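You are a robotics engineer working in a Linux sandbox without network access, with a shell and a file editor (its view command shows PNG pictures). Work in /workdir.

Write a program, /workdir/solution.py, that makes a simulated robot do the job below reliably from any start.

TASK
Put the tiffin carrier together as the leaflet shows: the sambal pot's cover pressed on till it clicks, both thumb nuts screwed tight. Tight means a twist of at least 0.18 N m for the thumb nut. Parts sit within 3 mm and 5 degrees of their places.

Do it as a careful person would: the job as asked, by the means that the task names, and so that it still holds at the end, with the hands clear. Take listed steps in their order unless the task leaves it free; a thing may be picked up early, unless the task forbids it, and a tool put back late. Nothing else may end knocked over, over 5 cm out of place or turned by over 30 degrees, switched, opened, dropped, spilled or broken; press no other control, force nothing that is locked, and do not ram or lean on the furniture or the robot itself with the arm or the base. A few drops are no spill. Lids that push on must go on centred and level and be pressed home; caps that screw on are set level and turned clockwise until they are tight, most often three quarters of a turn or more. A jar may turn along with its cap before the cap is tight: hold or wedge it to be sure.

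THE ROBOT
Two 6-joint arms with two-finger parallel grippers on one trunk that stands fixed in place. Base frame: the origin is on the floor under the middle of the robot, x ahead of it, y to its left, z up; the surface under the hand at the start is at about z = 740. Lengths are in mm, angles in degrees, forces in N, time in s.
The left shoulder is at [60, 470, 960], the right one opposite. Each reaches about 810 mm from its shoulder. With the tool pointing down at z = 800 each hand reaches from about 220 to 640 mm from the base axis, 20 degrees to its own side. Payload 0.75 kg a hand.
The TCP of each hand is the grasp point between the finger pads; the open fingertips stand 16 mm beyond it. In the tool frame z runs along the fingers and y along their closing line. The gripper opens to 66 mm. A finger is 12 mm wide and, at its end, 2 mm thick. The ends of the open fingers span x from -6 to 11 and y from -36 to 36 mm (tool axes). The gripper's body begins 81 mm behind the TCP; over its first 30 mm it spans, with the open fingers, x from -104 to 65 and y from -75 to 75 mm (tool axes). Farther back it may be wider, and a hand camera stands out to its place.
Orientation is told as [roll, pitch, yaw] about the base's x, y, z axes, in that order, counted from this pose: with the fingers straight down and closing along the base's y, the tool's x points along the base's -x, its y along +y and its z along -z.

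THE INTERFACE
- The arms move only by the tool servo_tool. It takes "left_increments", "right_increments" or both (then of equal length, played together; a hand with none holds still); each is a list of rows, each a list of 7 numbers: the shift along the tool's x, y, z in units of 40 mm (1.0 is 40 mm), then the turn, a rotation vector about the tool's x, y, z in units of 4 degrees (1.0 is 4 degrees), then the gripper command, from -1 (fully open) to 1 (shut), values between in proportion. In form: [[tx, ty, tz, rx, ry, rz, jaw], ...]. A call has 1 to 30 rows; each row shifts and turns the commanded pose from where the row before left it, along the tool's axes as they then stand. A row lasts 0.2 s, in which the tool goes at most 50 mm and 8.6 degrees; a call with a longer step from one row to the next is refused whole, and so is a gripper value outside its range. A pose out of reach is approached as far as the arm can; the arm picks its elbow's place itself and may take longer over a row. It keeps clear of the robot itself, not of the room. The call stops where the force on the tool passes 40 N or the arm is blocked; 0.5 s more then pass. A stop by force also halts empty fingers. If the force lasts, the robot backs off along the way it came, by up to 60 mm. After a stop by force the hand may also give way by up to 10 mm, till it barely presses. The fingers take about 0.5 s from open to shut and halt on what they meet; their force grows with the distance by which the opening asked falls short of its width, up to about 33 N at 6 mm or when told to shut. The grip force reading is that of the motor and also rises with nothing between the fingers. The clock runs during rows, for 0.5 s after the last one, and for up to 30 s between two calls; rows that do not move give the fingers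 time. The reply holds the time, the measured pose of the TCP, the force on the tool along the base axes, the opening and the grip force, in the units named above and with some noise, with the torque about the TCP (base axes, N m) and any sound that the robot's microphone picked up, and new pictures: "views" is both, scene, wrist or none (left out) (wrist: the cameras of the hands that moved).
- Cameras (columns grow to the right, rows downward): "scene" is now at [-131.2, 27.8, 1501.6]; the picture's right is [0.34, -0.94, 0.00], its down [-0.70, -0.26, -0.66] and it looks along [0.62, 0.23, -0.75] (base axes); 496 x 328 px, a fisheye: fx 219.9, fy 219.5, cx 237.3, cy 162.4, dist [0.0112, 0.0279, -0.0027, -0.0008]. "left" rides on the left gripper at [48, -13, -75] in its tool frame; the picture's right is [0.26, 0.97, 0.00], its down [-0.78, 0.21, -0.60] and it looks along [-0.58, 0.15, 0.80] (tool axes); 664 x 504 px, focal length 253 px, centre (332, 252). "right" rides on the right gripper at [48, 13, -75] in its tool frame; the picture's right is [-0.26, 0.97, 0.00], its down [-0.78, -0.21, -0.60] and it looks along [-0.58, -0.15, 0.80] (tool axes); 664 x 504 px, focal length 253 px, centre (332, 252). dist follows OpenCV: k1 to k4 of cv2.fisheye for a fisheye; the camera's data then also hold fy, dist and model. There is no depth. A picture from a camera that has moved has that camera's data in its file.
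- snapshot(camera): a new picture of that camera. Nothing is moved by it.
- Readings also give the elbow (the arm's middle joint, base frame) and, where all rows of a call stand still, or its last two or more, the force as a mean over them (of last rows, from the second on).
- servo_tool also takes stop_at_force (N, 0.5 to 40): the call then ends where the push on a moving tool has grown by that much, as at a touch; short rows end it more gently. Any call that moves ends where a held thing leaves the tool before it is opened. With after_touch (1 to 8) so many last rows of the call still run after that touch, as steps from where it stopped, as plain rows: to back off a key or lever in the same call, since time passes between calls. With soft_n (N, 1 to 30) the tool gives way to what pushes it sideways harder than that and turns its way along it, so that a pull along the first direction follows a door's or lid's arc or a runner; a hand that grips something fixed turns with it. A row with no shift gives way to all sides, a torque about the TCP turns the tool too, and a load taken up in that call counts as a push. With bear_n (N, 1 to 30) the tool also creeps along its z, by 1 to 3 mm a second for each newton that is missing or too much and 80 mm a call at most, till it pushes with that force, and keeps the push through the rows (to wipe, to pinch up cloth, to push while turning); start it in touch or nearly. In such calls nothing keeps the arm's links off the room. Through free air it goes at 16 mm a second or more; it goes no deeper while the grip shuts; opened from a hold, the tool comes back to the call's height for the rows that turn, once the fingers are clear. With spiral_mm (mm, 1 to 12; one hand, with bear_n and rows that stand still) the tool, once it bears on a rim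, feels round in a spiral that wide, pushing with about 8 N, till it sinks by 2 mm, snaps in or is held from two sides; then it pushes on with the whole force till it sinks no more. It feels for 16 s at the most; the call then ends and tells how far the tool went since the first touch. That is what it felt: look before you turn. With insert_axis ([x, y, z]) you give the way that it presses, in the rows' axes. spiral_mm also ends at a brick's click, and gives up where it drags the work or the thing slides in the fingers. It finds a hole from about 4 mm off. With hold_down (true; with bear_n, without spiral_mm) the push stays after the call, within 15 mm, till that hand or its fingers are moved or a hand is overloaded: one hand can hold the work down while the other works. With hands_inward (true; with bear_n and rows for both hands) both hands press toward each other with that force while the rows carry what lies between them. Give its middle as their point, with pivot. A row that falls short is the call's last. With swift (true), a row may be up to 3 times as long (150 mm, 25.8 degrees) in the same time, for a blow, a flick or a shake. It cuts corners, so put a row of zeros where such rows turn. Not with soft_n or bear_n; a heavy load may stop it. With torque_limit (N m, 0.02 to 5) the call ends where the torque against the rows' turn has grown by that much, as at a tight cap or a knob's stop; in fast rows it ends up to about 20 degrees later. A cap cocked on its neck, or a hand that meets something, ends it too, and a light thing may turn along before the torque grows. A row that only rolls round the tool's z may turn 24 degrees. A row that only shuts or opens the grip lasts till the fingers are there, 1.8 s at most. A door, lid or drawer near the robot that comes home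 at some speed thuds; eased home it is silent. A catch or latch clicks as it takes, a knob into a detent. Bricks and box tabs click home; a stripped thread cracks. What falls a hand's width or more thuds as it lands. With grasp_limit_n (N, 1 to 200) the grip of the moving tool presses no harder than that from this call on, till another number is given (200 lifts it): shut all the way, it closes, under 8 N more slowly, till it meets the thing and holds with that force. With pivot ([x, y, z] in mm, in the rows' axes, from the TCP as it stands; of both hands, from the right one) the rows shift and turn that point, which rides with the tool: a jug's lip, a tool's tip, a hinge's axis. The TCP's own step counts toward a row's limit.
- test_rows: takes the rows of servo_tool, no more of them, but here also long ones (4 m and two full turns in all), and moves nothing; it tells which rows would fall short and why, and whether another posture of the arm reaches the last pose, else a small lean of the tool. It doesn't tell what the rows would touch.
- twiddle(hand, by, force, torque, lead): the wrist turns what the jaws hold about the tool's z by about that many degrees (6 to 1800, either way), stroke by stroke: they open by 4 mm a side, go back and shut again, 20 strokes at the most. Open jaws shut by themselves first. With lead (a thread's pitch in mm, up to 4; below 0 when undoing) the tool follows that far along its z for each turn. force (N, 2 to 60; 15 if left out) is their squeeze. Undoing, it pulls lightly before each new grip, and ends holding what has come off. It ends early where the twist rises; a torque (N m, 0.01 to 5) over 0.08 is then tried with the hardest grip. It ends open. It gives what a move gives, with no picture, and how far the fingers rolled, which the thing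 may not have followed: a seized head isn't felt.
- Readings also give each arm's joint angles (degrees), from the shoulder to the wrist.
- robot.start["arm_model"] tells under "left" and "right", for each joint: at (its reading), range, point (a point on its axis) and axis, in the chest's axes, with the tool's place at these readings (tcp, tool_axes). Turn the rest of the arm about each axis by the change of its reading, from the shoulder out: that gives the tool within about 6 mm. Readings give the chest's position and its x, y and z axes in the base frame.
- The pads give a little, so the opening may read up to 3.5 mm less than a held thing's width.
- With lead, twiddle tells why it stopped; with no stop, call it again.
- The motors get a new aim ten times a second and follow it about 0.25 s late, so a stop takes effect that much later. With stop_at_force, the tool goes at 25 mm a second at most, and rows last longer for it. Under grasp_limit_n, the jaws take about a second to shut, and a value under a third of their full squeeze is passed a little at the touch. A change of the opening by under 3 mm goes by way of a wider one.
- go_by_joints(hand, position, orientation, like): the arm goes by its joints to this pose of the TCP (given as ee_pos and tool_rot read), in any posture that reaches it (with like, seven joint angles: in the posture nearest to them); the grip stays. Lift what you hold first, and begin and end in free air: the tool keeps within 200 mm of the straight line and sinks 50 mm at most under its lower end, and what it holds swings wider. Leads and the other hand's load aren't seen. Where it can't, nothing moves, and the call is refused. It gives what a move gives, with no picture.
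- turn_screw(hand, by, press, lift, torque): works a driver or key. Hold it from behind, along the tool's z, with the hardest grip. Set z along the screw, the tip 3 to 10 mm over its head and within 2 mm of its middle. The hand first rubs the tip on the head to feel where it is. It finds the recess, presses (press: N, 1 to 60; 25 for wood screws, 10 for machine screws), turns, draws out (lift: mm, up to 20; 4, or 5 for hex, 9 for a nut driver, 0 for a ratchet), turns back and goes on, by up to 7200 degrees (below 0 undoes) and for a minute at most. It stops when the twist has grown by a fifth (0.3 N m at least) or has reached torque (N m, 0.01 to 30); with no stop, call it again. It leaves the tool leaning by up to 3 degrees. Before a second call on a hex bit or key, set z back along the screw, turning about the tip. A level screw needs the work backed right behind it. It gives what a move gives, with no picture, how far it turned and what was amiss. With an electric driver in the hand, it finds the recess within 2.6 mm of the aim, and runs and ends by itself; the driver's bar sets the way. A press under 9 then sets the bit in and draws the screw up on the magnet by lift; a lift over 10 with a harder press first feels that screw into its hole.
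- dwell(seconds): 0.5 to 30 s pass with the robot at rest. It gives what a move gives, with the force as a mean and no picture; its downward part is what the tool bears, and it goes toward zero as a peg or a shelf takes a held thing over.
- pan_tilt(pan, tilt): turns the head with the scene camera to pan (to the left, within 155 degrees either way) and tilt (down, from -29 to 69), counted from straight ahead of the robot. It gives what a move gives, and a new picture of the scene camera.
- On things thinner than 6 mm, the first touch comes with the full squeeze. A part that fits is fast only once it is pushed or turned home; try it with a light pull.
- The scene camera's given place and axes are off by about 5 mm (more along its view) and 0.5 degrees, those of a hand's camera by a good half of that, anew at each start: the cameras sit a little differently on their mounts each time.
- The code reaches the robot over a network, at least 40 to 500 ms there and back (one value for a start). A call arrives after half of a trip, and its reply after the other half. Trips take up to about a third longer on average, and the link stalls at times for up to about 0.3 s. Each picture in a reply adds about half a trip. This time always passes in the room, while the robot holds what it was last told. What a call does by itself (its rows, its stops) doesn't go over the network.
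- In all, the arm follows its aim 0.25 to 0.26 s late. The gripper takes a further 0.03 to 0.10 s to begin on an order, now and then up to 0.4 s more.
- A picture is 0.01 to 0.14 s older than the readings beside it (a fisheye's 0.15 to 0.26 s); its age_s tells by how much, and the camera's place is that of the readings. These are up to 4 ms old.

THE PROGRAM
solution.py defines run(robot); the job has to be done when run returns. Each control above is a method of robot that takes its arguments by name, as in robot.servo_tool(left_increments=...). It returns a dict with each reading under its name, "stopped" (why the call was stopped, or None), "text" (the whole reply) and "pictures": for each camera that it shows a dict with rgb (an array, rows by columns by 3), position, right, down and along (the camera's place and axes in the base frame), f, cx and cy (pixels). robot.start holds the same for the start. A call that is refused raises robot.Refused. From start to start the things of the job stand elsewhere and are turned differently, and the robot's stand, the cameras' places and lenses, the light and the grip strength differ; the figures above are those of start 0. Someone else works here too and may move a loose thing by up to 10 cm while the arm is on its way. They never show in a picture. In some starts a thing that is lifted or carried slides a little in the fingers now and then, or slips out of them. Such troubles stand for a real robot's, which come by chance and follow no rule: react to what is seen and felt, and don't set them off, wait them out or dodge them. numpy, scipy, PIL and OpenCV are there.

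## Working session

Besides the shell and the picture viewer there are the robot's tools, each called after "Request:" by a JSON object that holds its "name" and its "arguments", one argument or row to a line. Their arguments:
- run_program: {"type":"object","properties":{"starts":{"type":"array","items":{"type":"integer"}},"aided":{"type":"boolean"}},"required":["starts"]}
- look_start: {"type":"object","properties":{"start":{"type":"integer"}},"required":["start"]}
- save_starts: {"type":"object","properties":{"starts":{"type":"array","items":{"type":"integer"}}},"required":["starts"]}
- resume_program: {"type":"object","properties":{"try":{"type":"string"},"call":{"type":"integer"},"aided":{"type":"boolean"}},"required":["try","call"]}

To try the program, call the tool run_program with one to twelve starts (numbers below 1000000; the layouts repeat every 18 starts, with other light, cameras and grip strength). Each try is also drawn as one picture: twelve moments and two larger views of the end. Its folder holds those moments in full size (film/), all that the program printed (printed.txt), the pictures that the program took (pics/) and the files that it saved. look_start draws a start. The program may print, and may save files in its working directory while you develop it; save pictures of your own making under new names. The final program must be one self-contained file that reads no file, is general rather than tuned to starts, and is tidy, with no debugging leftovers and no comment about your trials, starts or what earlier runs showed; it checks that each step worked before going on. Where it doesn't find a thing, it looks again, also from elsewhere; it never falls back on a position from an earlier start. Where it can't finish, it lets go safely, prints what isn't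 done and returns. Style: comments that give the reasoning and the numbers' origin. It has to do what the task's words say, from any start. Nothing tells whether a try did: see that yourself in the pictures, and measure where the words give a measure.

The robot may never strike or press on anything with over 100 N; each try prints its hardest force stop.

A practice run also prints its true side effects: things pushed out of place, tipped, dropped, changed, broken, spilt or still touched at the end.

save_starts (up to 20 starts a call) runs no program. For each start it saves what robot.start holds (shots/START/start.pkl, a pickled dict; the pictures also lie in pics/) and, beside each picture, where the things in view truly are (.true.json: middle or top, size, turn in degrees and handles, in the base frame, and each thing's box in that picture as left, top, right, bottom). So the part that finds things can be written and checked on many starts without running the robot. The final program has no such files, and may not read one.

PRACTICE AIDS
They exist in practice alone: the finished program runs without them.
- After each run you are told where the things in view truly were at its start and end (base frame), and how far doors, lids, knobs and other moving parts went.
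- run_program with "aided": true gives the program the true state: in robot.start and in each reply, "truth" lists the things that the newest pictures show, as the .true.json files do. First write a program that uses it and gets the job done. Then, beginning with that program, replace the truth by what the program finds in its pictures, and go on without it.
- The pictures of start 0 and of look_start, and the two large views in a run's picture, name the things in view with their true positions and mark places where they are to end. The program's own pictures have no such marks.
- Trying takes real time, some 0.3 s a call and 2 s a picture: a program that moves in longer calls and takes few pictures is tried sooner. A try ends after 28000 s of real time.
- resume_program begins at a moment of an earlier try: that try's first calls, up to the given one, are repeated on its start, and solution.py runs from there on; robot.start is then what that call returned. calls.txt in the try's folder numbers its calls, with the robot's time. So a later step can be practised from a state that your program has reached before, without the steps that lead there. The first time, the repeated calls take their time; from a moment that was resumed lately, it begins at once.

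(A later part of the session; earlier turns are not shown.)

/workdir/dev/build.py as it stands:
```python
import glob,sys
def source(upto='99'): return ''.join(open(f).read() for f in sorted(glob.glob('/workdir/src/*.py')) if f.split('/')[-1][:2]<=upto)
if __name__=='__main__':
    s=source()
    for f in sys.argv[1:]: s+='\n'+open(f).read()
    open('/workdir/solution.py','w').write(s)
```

```bash
cd /workdir; cat src/80_job*
```

```text
# ----------------------------------------------------------------------------
# The leaflet's steps
# ----------------------------------------------------------------------------

NUT_SEAT, PITCH = 158.5, 1.0   # the height of a nut that bears on the handle; the rods are M6
CENTRE = [(0, 0, 0)]


def upright_spare(arm, T):
    """Degrees of the elbow's range that are left with the hand upright over a nut at T."""
    q = arm.reach(shift(z=30) @ shift(*T[:3, 3]) @ GRASPS[NUT][0].tool)
    return -99 if q is None else q[2] - JOINT_RANGE[2, 0]


def rod_spare(room, place, T, x):
    """What an arm that gets at a nut in this place has to spare over the rod at x of a frame at T."""
    far = [np.linalg.norm(place[:2, 3] - arm.shoulder[:2]) for arm in room.arms]
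    return max(upright_spare(arm, T @ shift(x, 0, ROD_TOP)) for arm, mm in zip(room.arms, far) if mm <= max(min(far), 580))


def pairing(room, T, nuts, rods):
    """Which nut goes best on which rod (its x) of a frame at T.  Returns the least spare, and the pairs."""
    orders = [list(zip(order, rods)) for order in itertools.permutations(nuts)]
    return max(((min(rod_spare(room, nut.pose, T, x) for nut, x in pairs), pairs) for pairs in orders), key=lambda found: found[0])


def choose_site(room, frame):
    """Where to build.  The nuts are turned with the hand upright, and so an arm reaches only
    about 570 mm; that holds for both arms only at the front, between the trays.  With the
    rods one behind the other, each hand's camera has both in view while the other hand works."""
    fixed = cKDTree(np.vstack([apply(thing.pose, thing.kind.points) for thing in room.known() if thing.kind not in GRASPS]))
    loose = [(thing, cKDTree(apply(thing.pose, thing.kind.points)[:, :2])) for thing in room.known(frame) if thing.kind in GRASPS]
    best, least = None, np.inf
    for x, y, angle in itertools.product(range(330, 390, 10), range(-90, 100, 10), (15, -15, 25, -25, 35, -35, 45, -45)):
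        T = shift(x, y, TABLE) @ about(2, angle)
        points = apply(T, FRAME.points[::3])
        spare, pairs = pairing(room, T, [thing for thing in room.known() if thing.kind is NUT], (ROD_X, -ROD_X))
        gap = fixed.query(points)[0].min()
        if spare > 6 and gap > 12 and room.floor_at((x, y)) == TABLE and x > room.front + 50:
            # A nut is taken last, with the hand upright beside the whole carrier, so it needs more room.
            in_way = [thing for thing, tree in loose if tree.query(points[:, :2])[0].min() < (60 if thing.kind is NUT else 35)]
            cost = 3 * len(in_way) + abs(y) / 10 + abs(angle) / 15 - min(spare, 20) / 3 - min(gap, 40) / 8
            if cost < least:
                best, least = (T, in_way, dict(pairs)), cost
    if best is None:
        raise Trouble("there is no room to build the carrier within reach")
    return best


def place_frame(room, frame):
    room.site, in_way, rods = choose_site(room, frame)
    log('site', room.site[:3, 3], heading(room.site), [t.name for t in in_way])
    for thing in in_way:
        # The carrier will stand between the arms, so a nut has to go to the side of the arm that is to fit it.
        set_aside(room, thing, lambda T: thing not in rods or rod_spare(room, T, room.site, rods[thing]) > 6)
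    set_down(room, *fetch(room, frame, room.site, HOVER, room.arms))
    room.frame = frame


def landmarks(room, base):
    """The carrier's uppermost big part, and then `base`, which it helps to find."""
    return list(dict.fromkeys([*room.top(), base]))


class Joint:
    """How a thing goes into the carrier.  `seat` is its place in the axes of `base`.  On the way
    down, its `points` first meet the base `meets` mm above the seat, where they have `play` mm
    of room all round.  From `shown` mm above the seat both sides of the joint can be seen."""

    def __init__(self, thing, base, seat, points, meets, shown, play):
        self.thing, self.base, self.seat, self.points = thing, base, seat, np.array(points, float)
        self.meets, self.shown, self.play = meets, shown, play

    def goal(self, up=0):
        return shift(z=up) @ level(self.base.pose @ self.seat)

    def turn_like(self, T):
        """Turns the seat to the heading of T, one of its twins."""
        self.seat = self.seat @ about(2, heading(inverse(self.goal()) @ T))

    def offsets(self, up=0):
        """Where each point, or the one so many mm above it, is from its place at the seat."""
        points = self.points + (0, 0, up)
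        return apply(inverse(self.goal()) @ self.thing.pose, points) - points


def on_rods(thing, frame, seat, eye_height):
    meets = ROD_TOP - eye_height - seat
    return Joint(thing, frame, shift(z=seat), [(ROD_X, 0, eye_height), (-ROD_X, 0, eye_height)], meets, meets + 20, 1.0)


def mate(room, arm, joint):
    """Starts the held thing into its joint.  The arm scatters by about as much as there is play,
    so a try may end on the edge: then the thing is lifted, measured anew and tried again."""
    bases, depth = landmarks(room, joint.base), min(joint.meets, 7)
    carry(room, arm, joint.goal(joint.shown + 15))
    for attempt in range(12):
        arm.steer(joint.goal(joint.shown) @ inverse(arm.grip), touching=attempt > 0)
        room.stir()
        study(room, arm, bases, joint.points, 0.25 + joint.play / 8, 1 if attempt else 2.5)
        room.make_way(arm, joint.shown - joint.meets + depth, 0)
        enter(arm, joint.goal(joint.meets), joint.points.mean(0), depth)
        log('   ARM', joint.offsets().ravel() - [0, 0, joint.meets] * len(joint.points))
        if joint.offsets()[:, 2].max() < joint.meets - 2:
            # The arm has sunk, but the thing may have stayed behind and slid in the fingers.
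            room.stir()
            study(room, arm, bases[:1], joint.points, 0.8, 1, 1)
            off = joint.offsets()
            log('   SEEN', off.ravel() - [0, 0, joint.meets] * len(joint.points))
            if off[:, 2].max() < joint.meets - 2.5 and np.hypot(*off[:, :2].T).max() < 3.5:
                return
        room.make_way(arm, 0, joint.shown - joint.meets + depth)
        arm.steer(shift(z=12) @ arm.tcp, touching=True)
    raise Trouble(f"the {joint.thing.name} does not go into its place")


def is_seated(room, joint):
    """Measures the thing where it should now be.  If it is there, it counts as part of the carrier.

    A part that has missed its seat lies 4 mm too high or more, and a measurement errs by up to 1.7 mm."""
    thing, is_plate = joint.thing, joint.thing.kind is DIVIDER
    if thing in room.fitted:
        room.fitted.remove(thing)
    # Of the divider only the top edge shows well, and its ends are hidden in their slots.
    up, doubt = (DIVIDER.height, spread((0.6, 1.5, 1.5), 1)) if is_plate else (0, spread(2, 1.5))
    bases = landmarks(room, joint.base)[:2 if joint.base is room.frame else 1]
    for views in (2, 4):
        room.stir(1.5, 1)
        thing.stay = Stay(inverse(room.frame.pose) @ joint.goal(), doubt, room.frame.stay)
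        room.measure(thing, bases, joint.points + (0, 0, up), 1.0, room.arms, views)
        log('SEAT', thing.name, to_twist(inverse(joint.goal()) @ thing.pose) * [1, 1, 1, 57, 57, 57], truth(room, thing))
        off = joint.offsets(up)
        if np.hypot(*off[:, :2].T).max() < 4.5 and off[:, 2].max() < 2.5 and (is_plate or tilt(thing.pose) < 5):
            thing.seat = inverse(room.frame.pose) @ (joint.goal() if is_plate else thing.pose)
            room.fitted.append(thing)
            return True
    return False


def fit(room, joint):
    """Puts a thing into its place in the carrier, unless an earlier try has left it there."""
    thing = joint.thing
    thing.hints = [joint.goal()]
    if not thing.stay or np.linalg.norm((thing.pose - joint.goal())[:3, 3]) < 6:
        if is_seated(room, joint):
            return
    arm, goal = fetch(room, thing, joint.goal(), joint.shown + 20, room.arms)
    joint.turn_like(goal)
    mate(room, arm, joint)
    room.make_way(arm, joint.meets, joint.shown - joint.meets + 35)
    height = lower(arm, joint.goal())
    log('   in hand at', joint.offsets().ravel())
    if height > 5:
        raise Trouble(f"the {thing.name} sticks {height:.0f} mm above its place")
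    release(arm, arm.grasp.letting, joint.shown + 25)
    if not is_seated(room, joint):
        raise Trouble(f"the {thing.name} does not sit in its place")


TIP = np.array([4.0, 0, 16])   # the end of the fingers, in tool axes
STAND_OFF = shift(z=-45)       # from here a hand goes in along its fingers


def reach_in(room, arm, tools, opening, clearance):
    """Brings the hand before one of these poses, where it has much room, and returns that pose."""
    choices = []
    for T in tools:
        ends = [arm.reach(T @ STAND_OFF, 4), arm.reach(T, 4)]
        if ends[0] is not None and ends[1] is not None:
            near, far = clearance.of_hand(T), min(*map(clearance.between_arms, ends), clearance.of_hand(T @ STAND_OFF))
            if near > 3 and far > 3:
                choices.append((2 * min(near, 8) + min(far, 25) - tilt(T) / 30 - np.abs(ends[0] - arm.q).sum() / 100, T, ends[0]))
    arm.set_opening(opening)
    for mark, T, q in sorted(choices, key=lambda choice: -choice[0])[:15]:
        way = route(arm, q, room.clearance(arm))
        if way:
            log('reach_in', arm.side, 'mark %.1f tilt %.0f' % (mark, tilt(T)), T[:3, 3], np.round(q), len(choices))
            arm.go(way)
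            return T
    raise Trouble(f"the {arm.side} hand has no room at the carrier")


def press_cover(room, cover):
    """Presses on the cover's middle with two fingertips, harder and harder, till it snaps."""
    arm = max(room.arms, key=lambda arm: upright_spare(arm, cover.pose))
    room.park(arm.other)
    tools = [level(cover.pose) @ shift(z=COVER.height) @ about(2, angle) @ about(1, lean) @ DOWN @ shift(*-TIP)
             for angle in range(0, 360, 15) for lean in LEANS[:3]]
    around = room.shapes(*[thing for thing in room.things if thing.kind in (POT, COVER)])
    T = reach_in(room, arm, tools, 20, Clearance(arm, 20, around, arm.other))
    arm.settle(shift(z=7) @ T, TIP, within=1.2, height=3)
    arm.follow([arm.q + arm.drop_of(2 - arm.miss(T, TIP)[2], TIP)], pace=3, touching=True)
    for newtons in (8, 14, 20, 26, 32):
        arm.push(newtons, TIP)
        log('press', newtons, arm.miss(T, TIP), arm.reply[arm.side + '_wrist_force'], arm.heard)
        if newtons >= 14 and has_snapped(room):
            break
    arm.push(0, TIP)
    arm.steer(T @ STAND_OFF, touching=True)


def has_snapped(room):
    return any(re.search("snap|click", sound) for arm in room.arms for sound in arm.heard)


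def close_pot(room, cover, pot):
    """Loose, the cover rests 23.5 mm above the pot's foot; it snaps down by 1.2 mm."""
    joint = Joint(cover, pot, shift(z=23.5), CENTRE, 6.5, 25, 0.3)
    if cover not in room.fitted:
        fit(room, joint)
    press_cover(room, cover)
    joint.seat = shift(z=-1.2) @ joint.seat
    if not is_seated(room, joint) or not has_snapped(room):
        raise Trouble(f"the {cover.name} has not clicked home")


SWING = 40               # degrees to each side of the line across the handle, which the fingers then clear
GENTLE, LOOSE = 23, 35   # openings that turn a free nut of 25 mm, and that pass round it
ON_AXIS = np.array([0, 0, 16.0])
# N m: a nut has met the handle; the task's figure; and what is aimed at, since a reading scatters by 0.02.
SNUG, TIGHT, AIM = 0.08, 0.18, 0.26


def round_nut(arm, frame, nut, tips, pinch=ON_AXIS):
    """The pose of a hand upright over a nut at this place, closing across the handle, with
    the point `pinch` of the tool on the nut's axis, so many mm above the table."""
    tools = [shift(*nut[:2], TABLE + tips) @ about(2, heading(frame.pose) + angle) @ DOWN @ shift(*-pinch) for angle in (0, 180)]
    return min(tools, key=lambda T: abs(joints_for(arm.shoulder, T)[5]))


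def centre_on(room, arm, nut, tips, pinch, roll=0):
    """Brings the open fingers, which are round the nut, to its middle.  The hand's own camera has it in full view."""
    room.stir(2, 1)
    if nut not in room.fitted:
        nut.stay = Stay(nut.seat, PLAY, room.frame.stay)
    if not room.look(arm, [nut]):
        raise Trouble(f"the {nut.name} is not between the fingers")
    tool = round_nut(arm, room.frame, nut.pose[:3, 3], tips, pinch) @ shift(*pinch) @ about(2, roll) @ shift(*-pinch)
    arm.settle(tool, pinch, within=0.9, height=1.8, touching=True)
    log('   centred', arm.miss(tool, pinch) * [1, 1, 1, 57, 57, 57], truth(room, nut))


def steady(room, arm, nut):
    """Holds the carrier by this nut, so that it cannot turn along with the other one.  The hand
    leans away from its fellow, and pinches too lightly to undo a tight nut.  Returns its pose."""
    outward = level(room.frame.pose) @ about(2, 90 - 90 * np.sign(nut.seat[0, 3])) @ shift(ROD_X, 0, NUT_SEAT + 10)
    tools = [outward @ about(2, side) @ about(1, lean) @ about(2, flip) @ DOWN @ shift(*-PAD)
             for side, lean, flip in itertools.product(range(-45, 46, 15), range(20, 61, 5), (0, 180))]
    T = reach_in(room, arm, tools, 40, Clearance(arm, 40, room.shapes(), arm.other, np.linspace(-SWING, SWING, 5)))
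    arm.settle(T @ shift(z=-25), PAD, within=1.5, height=3)
    arm.steer(T, PAD, touching=True)
    arm.settle(T, PAD, within=1.2, height=2, touching=True)
    arm.set_opening(GENTLE + 0.5)
    log('   steady', arm.width, arm.reply[arm.side + '_finger_force'], arm.miss(T, PAD) * [1, 1, 1, 57, 57, 57])
    return T


def go_round(room, arm, nut):
    """Brings the open fingers down on both sides of a nut that is on its rod."""
    tool = round_nut(arm, room.frame, nut.pose[:3, 3], nut.seat[2, 3] + 4)
    arm.set_opening(40)
    room.travel(arm, arm.reach(tool @ STAND_OFF))
    arm.settle(tool @ shift(z=-20), ON_AXIS, within=1.2, height=3)
    arm.steer(tool, ON_AXIS, touching=True)


def start_nut(room, nut, x):
    """Sets a nut on the rod at this x and runs it down to within a turn of the handle."""
    frame = room.frame
    joint = Joint(nut, frame, shift(x, 0, ROD_TOP - 4.4), CENTRE, 4.4, 24, 0.4)
    nut.hints = [joint.goal(), joint.goal(-5)]
    arms = [arm for arm in room.arms if upright_spare(arm, joint.goal()) > 2]
    if np.linalg.norm((nut.pose - joint.goal(-2))[:3, 3]) < 7:
        arm = max(room.arms, key=lambda arm: upright_spare(arm, joint.goal()))
        nut.seat = shift(x, 0, np.clip(nut.pose[2, 3] - TABLE, NUT_SEAT, joint.seat[2, 3]))
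        go_round(room, arm, nut)
    else:
        arm, _ = fetch(room, nut, joint.goal(), 30, arms, GRASPS[NUT][:2])
        joint.turn_like(round_nut(arm, frame, joint.goal()[:3, 3], ROD_TOP) @ DOWN)
        mate(room, arm, joint)
        lower(arm, joint.goal())
        log('   NUT at', joint.offsets().ravel(), np.round(arm.q), truth(room, nut))
        release(arm, LOOSE, 0)
        nut.seat = joint.seat
    room.park(arm.other)
    centre_on(room, arm, nut, nut.seat[2, 3] + 1, ON_AXIS)
    middle = arm.reading[5]
    for stroke in range(int((nut.seat[2, 3] - NUT_SEAT - 0.7) / PITCH * 180 / SWING)):
        arm.wind((LOOSE, middle - SWING), (GENTLE, middle + SWING))
        log('   stroke', stroke, 'twist %.3f' % arm.twist, arm.width, arm.reply[arm.side + '_finger_force'])
        if arm.twist > 0.22:   # twice the wrist's friction: the nut has come down on the handle
            break
    arm.wind((LOOSE, middle))
    arm.steer(arm.tcp @ STAND_OFF, touching=True)
    joint.seat = shift(x, 0, NUT_SEAT + 1)
    if not is_seated(room, joint):
        raise Trouble(f"the {nut.name} has not run down its rod")


def wrist_friction(arm):
    """The twist that the wrist reads when it turns clockwise with nothing in the fingers."""
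    start, twists = arm.command[5], []
    for step in range(1, 7):
        arm.wind((LOOSE, start + 4 * step))
        twists.append(arm.twist)
    return np.mean(twists[1:])


def turn_nut(room, arm, nut, friction, span, step, enough):
    """One stroke with the hardest grip, in steps, till the nut resists with `enough` N m.
    Returns the greatest twist that it took, as a mean of two readings in small steps."""
    # A long stroke has to turn about the nut's axis; a short one holds best in the pads' middle.
    pinch, tips = (ON_AXIS, 4) if span > SWING else (ON_AXIS + (3, 0, 0), 3)
    centre_on(room, arm, nut, NUT_SEAT + tips, pinch, -span / 2)
    start, twists, most = arm.command[5], [0], 0
    arm.wind((0, start))
    for angle in range(step, span + 1, step):
        arm.wind((0, start + angle))
        twists.append(arm.twist - friction)
        most = max(most, twists[-1] if span > SWING else np.mean(twists[-2:]))
        if most > enough:
            break
    log('   turn', arm.side, ' '.join('%.2f' % t for t in twists[1:]), 'w', arm.width, arm.reply[arm.side + '_finger_force'], truth(room, nut).split('|')[0])
    # The wrist is unwound before the fingers open, or it would fling the carrier round.
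    arm.wind((0, arm.reading[5] - DEAD_BAND[5]), (LOOSE, arm.reading[5]), (LOOSE, start))
    return most


def tighten(room, nut, other, aim):
    """Turns a nut till it takes `aim` N m, while the other hand holds the carrier by the other nut."""
    arm = max(room.arms, key=lambda arm: arm.sign * (nut.pose[1, 3] - other.pose[1, 3]))
    go_round(room, arm, nut)
    hold = steady(room, arm.other, other)
    centre_on(room, arm, nut, NUT_SEAT + 4, ON_AXIS, -SWING)
    friction, twists = wrist_friction(arm), [0]
    log('tighten', arm.side, aim, 'friction %.3f' % friction)
    while not nut.is_snug and len(twists) < 20:
        twists.append(turn_nut(room, arm, nut, friction, 2 * SWING, 20, SNUG))
        nut.is_snug = twists[-1] > SNUG
    # Weak fingers slip on the nut just short of the aim; more strokes would then add nothing.
    while nut.is_snug and max(twists) < aim and sum(twist > TIGHT for twist in twists) < 5 and len(twists) < 32:
        twists.append(turn_nut(room, arm, nut, friction, 30, 3, aim))
    nut.seat[2, 3] = NUT_SEAT
    arm.other.set_opening(40)
    arm.other.steer(hold @ STAND_OFF, touching=True)
    room.park(arm.other)
    arm.steer(arm.tcp @ STAND_OFF, touching=True)
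    room.stir(4, 3)
    room.measure(room.top()[0], [], FOOT * 60, 1.5, room.arms)
    log('TIGHTENED', np.round(twists, 2))
    if max(twists) < min(aim, TIGHT + 0.03):
        raise Trouble(f"a {nut.name} has taken only {max(twists):.2f} N m")
```

```bash
cd /workdir; cat src/90_run*; cat dev/main.py dev/dry.py; cat dev/aid.py
```

```text
# ----------------------------------------------------------------------------
# The whole job
# ----------------------------------------------------------------------------


def back_off(room, arm):
    """Draws the hand out from among the things: straight up, or back along empty fingers if that is clearer."""
    if not arm.held:
        arm.set_opening(max(arm.opening, arm.width + 8))
    for step in range(8):
        clearance = room.clearance(arm)
        if step > 1 and clearance(arm.q) > 12 and not (arm.held and to_clear_rods(room, arm.held)):
            return
        ways = [shift(z=25) @ arm.tcp] + [arm.tcp @ shift(z=-25)] * (not arm.held)
        ways = [T for T in ways if arm.reach(T) is not None and T[2, 3] < 1080]
        if not ways:
            return
        arm.steer(max(ways, key=lambda T: clearance(arm.reach(T))), touching=True)


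def put_away(room, arm):
    """Stands what is still in the hand at a free place, by feel if it cannot be seen."""
    thing, clearance = arm.held, Clearance(arm, arm.grasp.letting, room.shapes(arm.held))
    for place in free_places(room, thing):
        place, _ = best_hold(arm, thing.kind, place, arm.grasp, HOVER, clearance)
        if place is not None:
            carry(room, arm, shift(z=45) @ place)
            with contextlib.suppress(Trouble):
                study(room, arm, [], FOOT * thing.kind.radius, 3, slid=6, views=1)
            room.park(arm.other)
            lower(arm, place)
            release(arm, arm.grasp.letting, HOVER)
            return
    raise Trouble(f"there is no place to put the {thing.name} down")


def withdraw(room):
    """From whatever state: both hands empty and parked.  A hand that leans is under the other one, so it goes first."""
    for arm in room.arms:
        arm.anchor()
    for arm in sorted(room.arms, key=lambda arm: (arm.held is not None, -tilt(arm.tcp))):
        if not room.is_parked(arm) or arm.held:
            back_off(room, arm)
            if arm.held:
                put_away(room, arm)
            with contextlib.suppress(Trouble):   # the other hand may be in its way for now
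                room.park(arm)
    for arm in room.arms:
        room.park(arm)


def attempt(room, task, needs, action):
    """Does a step.  Whatever goes wrong, the hands withdraw, look at all things anew and begin the step again."""
    for room.failures in range(6):
        try:
            if room.failures:
                withdraw(room)
                survey(room)
            missing = [thing.name for thing in needs if not thing.stay]
            if missing:
                raise Trouble(f"the {missing[0]} is not found")
            action()
            log('DONE', task, room.arms[0].reply['t'])
            return True
        except Exception as trouble:
            log('TROUBLE', task, room.arms[0].reply['t'], traceback.format_exc(-4))
            print(f"Trouble with {task}: {trouble}")
    return False


def run(robot):
    frame, lid, handle = Thing("tiffin frame", FRAME), Thing("tiffin lid", LID), Thing("tiffin handle", HANDLE)
    green, yellow, pink = (Thing(f"{colour} tiffin tier", kind) for colour, kind in zip(("green", "yellow", "pink"), TINTS))
    divider, pot, cover = Thing("tier divider", DIVIDER), Thing("sambal pot", POT), Thing("sambal pot cover", COVER)
    nuts = [Thing("thumb nut", NUT), Thing("thumb nut", NUT)]
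    # Big things are looked for first, since they hide the small ones and mimic their edges.
    room = Room(robot, [green, yellow, pink, lid, frame, handle, divider, pot, cover, *nuts])

    def begin():
        withdraw(room)
        survey(room)

    def fitting(joint):
        return f"fitting the {joint.thing.name}", [], lambda: fit(room, joint)

    def start_next_nut():
        loose = [nut for nut in nuts if nut not in room.fitted]
        rods = [x for x in (ROD_X, -ROD_X) if all(nut in loose or nut.seat[0, 3] * x < 0 for nut in nuts)]
        pairs = [(nut, x) for nut in loose for x in rods if np.linalg.norm(apply(inverse(frame.pose), nut.pose[:3, 3]) - (x, 0, 162)) < 8]
        start_nut(room, *(pairs or pairing(room, frame.pose, loose, rods)[1])[0])

    def tightening(which, aim):
        return "tightening the nuts", nuts, lambda: tighten(room, *room.fitted[-2:][::which], aim)

    # The leaflet's order.  The divider stands across the tier's eyes, in slots that begin 31 mm
    # above its seat; the pot stands in a ring 6.6 mm deep.  One nut is brought down first so
    # that the handle lies flat, and so that it holds while the other is tightened.
    steps = [("finding the things", [], begin),
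             ("setting up the frame", [frame, *nuts], lambda: place_frame(room, frame)),
             fitting(on_rods(green, frame, 4, 43.5)),
             fitting(Joint(divider, green, shift(z=4.3) @ about(2, 90), [(50, 0, 0), (-50, 0, 0)], 31, 55, 0.6)),
             fitting(on_rods(yellow, frame, 50, 43.5)),
             fitting(on_rods(pink, frame, 96, 43.5)),
             fitting(Joint(pot, pink, shift(z=5.5), CENTRE, 6.6, 40, 0.6)),
             ("closing the sambal pot", [], lambda: close_pot(room, cover, pot)),
             fitting(on_rods(lid, frame, 141.5, 7)),
             fitting(on_rods(handle, frame, 153.5, 0)),
             ("starting the first nut", nuts, start_next_nut),
             ("starting the second nut", nuts, start_next_nut),
             tightening(-1, SNUG), tightening(1, AIM), tightening(-1, AIM)]
    while steps and attempt(room, *steps[0]):
        steps.pop(0)
    attempt(room, "clearing the hands", [], lambda: withdraw(room))
    print("Not done: " + ", ".join(dict.fromkeys(step[0] for step in steps)) if steps else "The tiffin carrier is put together.")
import traceback
_run=run; _Room=Room; _attempt=attempt
def print(*a,**k):
    import builtins
    if k or not os.path.exists('log.txt'): builtins.print(*a,**k)
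    else: log('PRINT',*a); builtins.print(*[str(x)[:110] for x in a])
def truth(room,thing):
    T=[t for t in room.robot.truth.values() if t['name']==thing.name or t['name'].endswith(' '+thing.name)]; c=apply(thing.pose,(0,0,thing.kind.height/2))
    if not T: return '| est %s yaw %.1f tilt %.1f'%(c.round(1),heading(thing.pose),tilt(thing.pose))
    t=min(T,key=lambda t:np.linalg.norm(c-t['centre']))
    return 'true %s yaw %s tilt %s | est %s yaw %.1f tilt %.1f'%(t['centre'],t['yaw'],t['tilt'],c.round(1),heading(thing.pose),tilt(thing.pose))
def attempt(room,task,needs,action):
    r=_attempt(room,task,needs,action); log('CALL',room.robot.n,'cpu %.0f'%time.process_time(),__import__('resource').getrusage(0).ru_maxrss//1024,'MB'); return r
def run(robot): _run(Spy(robot))
"""dry.py probe layouts : kinematic dry run, perfect arm, synthetic sightings"""
import sys,os,pickle,time; sys.path.insert(0,'/workdir/dev')
os.environ['OPENBLAS_NUM_THREADS']='1'
import build
os.makedirs('/tmp/dry%d'%os.getpid(),exist_ok=True); os.chdir('/tmp/dry%d'%os.getpid())
exec(build.source()+open('/workdir/dev/aid.py').read()+open('/workdir/'+sys.argv[1]).read())
LAY=pickle.load(open('/tmp/layouts.pkl','rb'))
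class Fake:
    class Refused(Exception): pass
    def __init__(s,start):
        s.start=start; s.r={k:v for k,v in start.items() if k!='pictures'}; s.r.update(stopped=None,text='',truth=[]); s.T={}; s.rows=0; s.calls=0
        for side in('left','right'): s.T[side]=pose(Rotation.from_euler('xyz',start[side+'_tool_rot'],degrees=True).as_matrix(),start[side+'_ee_pos'])@DOWN
        s.mount={k:inverse(s.T[k])@camera_pose(start['pictures'][k]) for k in s.T}; s.read=dict(s.T)
    def reply(s,side):
        sh=np.array([60.,470*(1 if side=='left' else -1),960]); q=joints_for(sh,s.T[side])
        if q is not None: s.read[side]=joint_frames(sh,q-SAG)[-1]
        T=s.read[side]; s.r[side+'_ee_pos']=T[:3,3].tolist(); s.r[side+'_tool_rot']=Rotation.from_matrix((T@DOWN)[:3,:3]).as_euler('xyz',degrees=True).tolist(); s.calls+=1
        return dict(s.r)
    def servo_tool(s,**k):
        side='left' if 'left_increments' in k else 'right'
        for r in k[side+'_increments']:
            assert np.linalg.norm(r[:3])<=1.25 and (np.linalg.norm(r[3:6])<=2.15 or (np.abs(r[:5]).max()<1e-6 and abs(r[5])<=6)),r
            s.T[side]=s.T[side]@from_twist(np.array(r[:6])*spread(40,4)); s.rows+=1
        s.r[side+'_grip_width']=max((1-r[6])*33,WIDTH[0] if r[6]>.99 else 0)
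        return s.reply(side)
    def go_by_joints(s,hand,position,orientation,like=None):
        s.T[hand]=pose(Rotation.from_euler('xyz',orientation,degrees=True).as_matrix(),position)@DOWN; return s.reply(hand)
    def twiddle(s,hand,**k): return dict(s.reply(hand),stopped='twist')
    def snapshot(s,camera):
        C=s.read[camera]@s.mount[camera]; return dict(text='',pictures={camera:dict(rgb=np.zeros((4,4,3),np.uint8),position=C[:3,3],right=C[:3,0],down=C[:3,1],along=C[:3,2])})
DEAD_BAND*=0; WIDTH=[0]
_pick=pick
def pick(room,arm,thing,grasp): WIDTH[0]=grasp.width; return _pick(room,arm,thing,grasp)
def best_sighting(picture,kind,guess,doubt,others,rng):
    s=Sighting.__new__(Sighting); t=Thing('',kind); t.stay=Stay(guess,spread(1,1)); s.weights=picture.foresee(t,others); s.target=np.zeros(6); s.pose=guess; s.seen=inverse(picture.camera)@guess
    s.match=s.merit=s.share=float(s.weights.any()); s.misfit=s.stay=None; return s
keep=record=save=lambda *a:None
truth=lambda *a:''
FRONT=[268,215,272,218,220,222,220,272,225,230,228,230,230,230,230,230,230,230]
def survey(room):
    if room.front: raise SystemExit
    room.front=FRONT[st]
    for t in LAY[st]:
        th=next((th for th in room.things if th.name==t['name'] and not th.stay),None)
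        if not th: th=Thing(t['name'],KINDS[t['name']]); room.things.append(th)
        th.stay=Stay(truepose(t),spread(.5,.5))
has_snapped=lambda room:True
Arm.twist=property(lambda a:.1+.3*(a.opening==0))
CALIBRATION_DOUBT=CALIBRATION_DOUBT/15
def go(R):
    try: run(R)
    except SystemExit: pass
import builtins
def print(*a,**k): builtins.print(*a,**k) if k else log(*a)
for st in map(int,sys.argv[2].split(',')):
    LOG=open(f'/tmp/dry_{st}.txt','w'); t=time.time(); R=Fake(pickle.load(open(f'/workdir/shots/{st}/start.pkl','rb'))); go(R); L=open(f'/tmp/dry_{st}.txt').read().split('\n')
    builtins.print(st,'%.0fs'%(time.time()-t),R.calls,'calls',[l for l in L if l.startswith(('site','aside'))],[l.strip()[:110] for l in L if 'Error' in l or l.startswith(('Trouble','Not done','The tif'))],flush=True)
# ---- development only: truth-based start ----
import pickle,time,os
np.set_printoptions(precision=2, suppress=True, linewidth=170)
LOG=open('log.txt','w'); TEXT=open('text.txt','w')
def log(*a): print(*a,file=LOG,flush=True)
KINDS={'tiffin frame':FRAME,'green tiffin tier':SLOTTED_TIER,'yellow tiffin tier':PLAIN_TIER,'pink tiffin tier':SEATED_TIER,'tier divider':DIVIDER,'sambal pot':POT,'sambal pot cover':COVER,'tiffin lid':LID,'tiffin handle':HANDLE,'thumb nut':NUT,'black tier tray':TRAY,'black lid tray':TRAY,'tiffin leaflet':LEAFLET}
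def truepose(t):
    n=t['name']; y=t['yaw']+(90 if n in('tier divider','black tier tray','black lid tray','tiffin leaflet') else 0)
    T=shift(*t['centre'][:2],t['centre'][2]-t['size'][2]/2 if t['tilt'] else t['foot_top_z'][0])@about(2,y)
    return T@shift(-96.5) if n=='tiffin leaflet' else T
class Spy:
    def __init__(s,robot): s.robot=robot; s.start=robot.start; s.truth={}; s.note(robot.start); s.n=0
    def note(s,r):
        for t in r.get('truth') or []:
            if t['name']=='thumb nut':
                for k in [k for k,o in s.truth.items() if k[0]=='thumb nut' and np.linalg.norm(np.subtract(o['centre'],t['centre']))<22]: del s.truth[k]
            s.truth[(t['name'],tuple(t['centre']) if t['name']=='thumb nut' else 0)]=t
        s.last=r
    def __getattr__(s,name):
        f=getattr(s.robot,name)
        if name=='Refused': return f
        def g(**k):
            r=f(**k); s.note(r); s.n+=1; print(s.n,name,r['text'].replace('\n',' | '),file=TEXT,flush=True)
            odd=[l for l in r['text'].split('\n') if l and not l.startswith(('left_','right_','chest','head','t:','left joints','right joints'))]
            if odd and name!='snapshot': log('TEXT',s.n,odd)
            return r

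        return g
SURVEY_DEV=[(330,300,1010,0,0,0),(430,300,1010,0,5,0),(420,430,1000,-90,-5,0),(440,280,1000,-90,12,0),(400,150,1010,-50,12,0),(330,110,1010,0,0,-15),(480,130,1020,0,15,-15)]
def truth_start(robot):
    room=Room(Spy(robot))
    for a in room.arms: a.anchor()
    for a in room.arms: room.park(a)
    for a in room.arms:
        for x,y,z,yaw,tl,roll in SURVEY_DEV:
            q=a.reach(shift(x,y*a.sign,z)@about(2,yaw*a.sign)@about(1,-tl)@about(0,roll*a.sign)@DOWN)
            a.follow([q]); room.photograph(a)
        room.park(a)
    for t in room.robot.truth.values():
        th=Thing(t['name'],KINDS[t['name']]); th.stay=Stay(truepose(t),spread(.5,(1.5,1.5,.5) if t['tilt'] else (.3,.3,.5))); room.things.append(th)
    P=room.pictures; room.pictures=[]
    for p in P:
        room.pictures.append(p)
        for th in room.things:
            if th.kind in (SLOTTED_TIER,PLAIN_TIER,SEATED_TIER,LID) and np.linalg.norm(th.pose[:3,3]-p.camera[:3,3])<480 and p.edges_of(th.kind,th.pose,[])[1]>.6: room.sight(p,th)
        p.shelve()
    for k in range(4): room.adjust()
    S=[s for p in room.pictures for s in p.sightings]
    log(len(S),'match %.2f misfit %.1f'%(np.median([s.match for s in S]),np.median([s.misfit for s in S])),*[np.r_[a.offset,to_twist(inverse(a.told_mount)@a.mount)[:3]] for a in room.arms])
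    return room
def named(room,key): return [t for t in room.things if t.name.endswith(key)]
import sys,types
def _mod():
    m=types.ModuleType(__name__); m.__dict__.update(globals()); sys.modules[__name__]=m
def _kinds(): return {k:v for k,v in globals().items() if isinstance(v,Kind)}
def resume(run,name,robot):
    room=load(f'/workdir/runs/{run}/{name}.pkl',robot); n=[l for l in open(f'/workdir/runs/{run}/log.txt') if l.startswith('SAVED '+name)][-1]; room.robot.n=int(n.split()[3]); return room
def save(room,name):
    _mod(); K={id(v):k for k,v in _kinds().items()}; big={id(p.rgb) for p in room.pictures}
    class P(pickle.Pickler):
        def persistent_id(s,o):
            if isinstance(o,Spy): return 'robot'
            if isinstance(o,Adjustment) or id(o) in big or (isinstance(o,dict) and 'rgb' in o and 'position' in o): return 'none'
            return K.get(id(o))
    P(open(name+'.pkl','wb')).dump((room,room.robot.truth)); log('SAVED',name,'call',room.robot.n)
def load(path,robot):
    K=_kinds(); spy=Spy(robot)
    class U(pickle.Unpickler):
        def persistent_load(s,k): return spy if k=='robot' else K.get(k)
        def find_class(s,m,n): return globals()[n] if m==__name__ or m=='<run_path>' else super().find_class(m,n)
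    room,tr=U(open(path,'rb')).load(); spy.truth=tr; return room
KEPT=[]
def keep(room,picture,doubts,found):
    im=(255*(picture.rgb/255.)**.7).astype(np.uint8); im=cv2.resize(im,None,fx=1.5,fy=1.5,interpolation=cv2.INTER_CUBIC)
    for th in doubts:
        if not th.stay: continue
        e,_=picture.edges_of(th.kind,th.stay.pose,room.known(th))
        for x in (picture.project(apply(inverse(picture.camera)@th.stay.pose,e[:,:3]))+.5)*1.5-.5: cv2.circle(im,tuple(int(v) for v in np.round(x*16)),12,(0,255,255) if th in found else (255,0,255),-1,cv2.LINE_AA,4)
    cv2.imwrite('look%03d.jpg'%room.pictures.index(picture),im[::-1,::-1,::-1],[1,88])
REC=open('sights.pkl','wb')
def record(room,p,thing,doubt):
    pickle.dump(dict(n=room.pictures.index(p),side=p.arm.side,reading=p.reading,slip=p.slip,widths=[a.width for a in room.arms],screen=p.screens[0][1],cal=[(a.offset,a.mount) for a in room.arms],name=thing.name,held=bool(thing.holder),T=thing.stay.pose,doubt=doubt,others=[(o.name,o.pose) for o in room.known(thing)]),REC); REC.flush()
def truth(room,thing):
    T=[t for t in room.robot.truth.values() if t['name']==thing.name]; c=apply(thing.pose,(0,0,thing.kind.height/2)); t=min(T,key=lambda t:np.linalg.norm(c-t['centre']))
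    return 'true %s yaw %s tilt %s | est %s yaw %.1f tilt %.1f'%(t['centre'],t['yaw'],t['tilt'],c.round(1),heading(thing.pose),tilt(thing.pose))
_play=Arm.play; STIFF=open('stiff.txt','w')
def _p(self,*a,**k):
    _play(self,*a,**k); r=self.reply; T=self.tcp_at(self.reading); F=np.array(r[self.side+'_wrist_force']); M=np.array(r[self.side+'_ft_torque'])+np.cross(T[:3,3]/1000,F)
    J=np.degrees(jacobian(self.shoulder,self.reading)); print(self.sign,*np.round(np.r_[self.reading,self.command-self.reading,J[:3].T@F/1000+J[3:].T@M],3),file=STIFF,flush=True)
Arm.play=_p
```

```bash
cd /workdir; (python3 dev/dry.py dev/main.py 10,5 > /tmp/d1.txt 2>&1 &) ; python3 dev/dry.py dev/main.py 13,4 > /tmp/d2.txt 2>&1; sleep 15; tail -5 /tmp/d1.txt /tmp/d2.txt | cut -c1-600
```

```text
tail: option used in invalid context -- 5
```

```bash
cd /workdir; for f in /tmp/d1.txt /tmp/d2.txt; do tail -n 5 $f | cut -c1-600; done
```

```text
<string>:719: RuntimeWarning: invalid value encountered in divide
10 171s 519 calls ["site [330.   0. 740.] 35.0 ['sambal pot', 'thumb nut']", 'aside sambal pot [280. 105. 740.] left', 'aside thumb nut [490. 255. 744.] left'] ['The tiffin carrier is put together.']
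5 161s 523 calls ["site [330.  70. 740.] 35.0 ['thumb nut']", 'aside thumb nut [490. 315. 744.] left', 'aside thumb nut [ 385. -120.  744.] right'] ['The tiffin carrier is put together.']
<string>:719: RuntimeWarning: invalid value encountered in divide
13 161s 517 calls ['site [330.  40. 740.] 14.999999999999998 []', 'aside thumb nut [520. 345. 744.] left', 'aside thumb nut [490. 270. 744.] left'] ['The tiffin carrier is put together.']
4 158s 484 calls ["site [330. -10. 740.] -25.000000000000004 ['thumb nut']", 'aside thumb nut [ 505. -300.  744.] right'] ['The tiffin carrier is put together.']
```

```bash
cd /workdir; cp -r src /tmp/src_v6; python3 dev/build.py dev/aid.py dev/main.py; python3 -c "import ast;ast.parse(open('solution.py').read())"; df -h /workdir | tail -n 1; du -sh runs
```

```text
/dev/vda        252G  4.5G   77G   6% /
2.9G	runs
```

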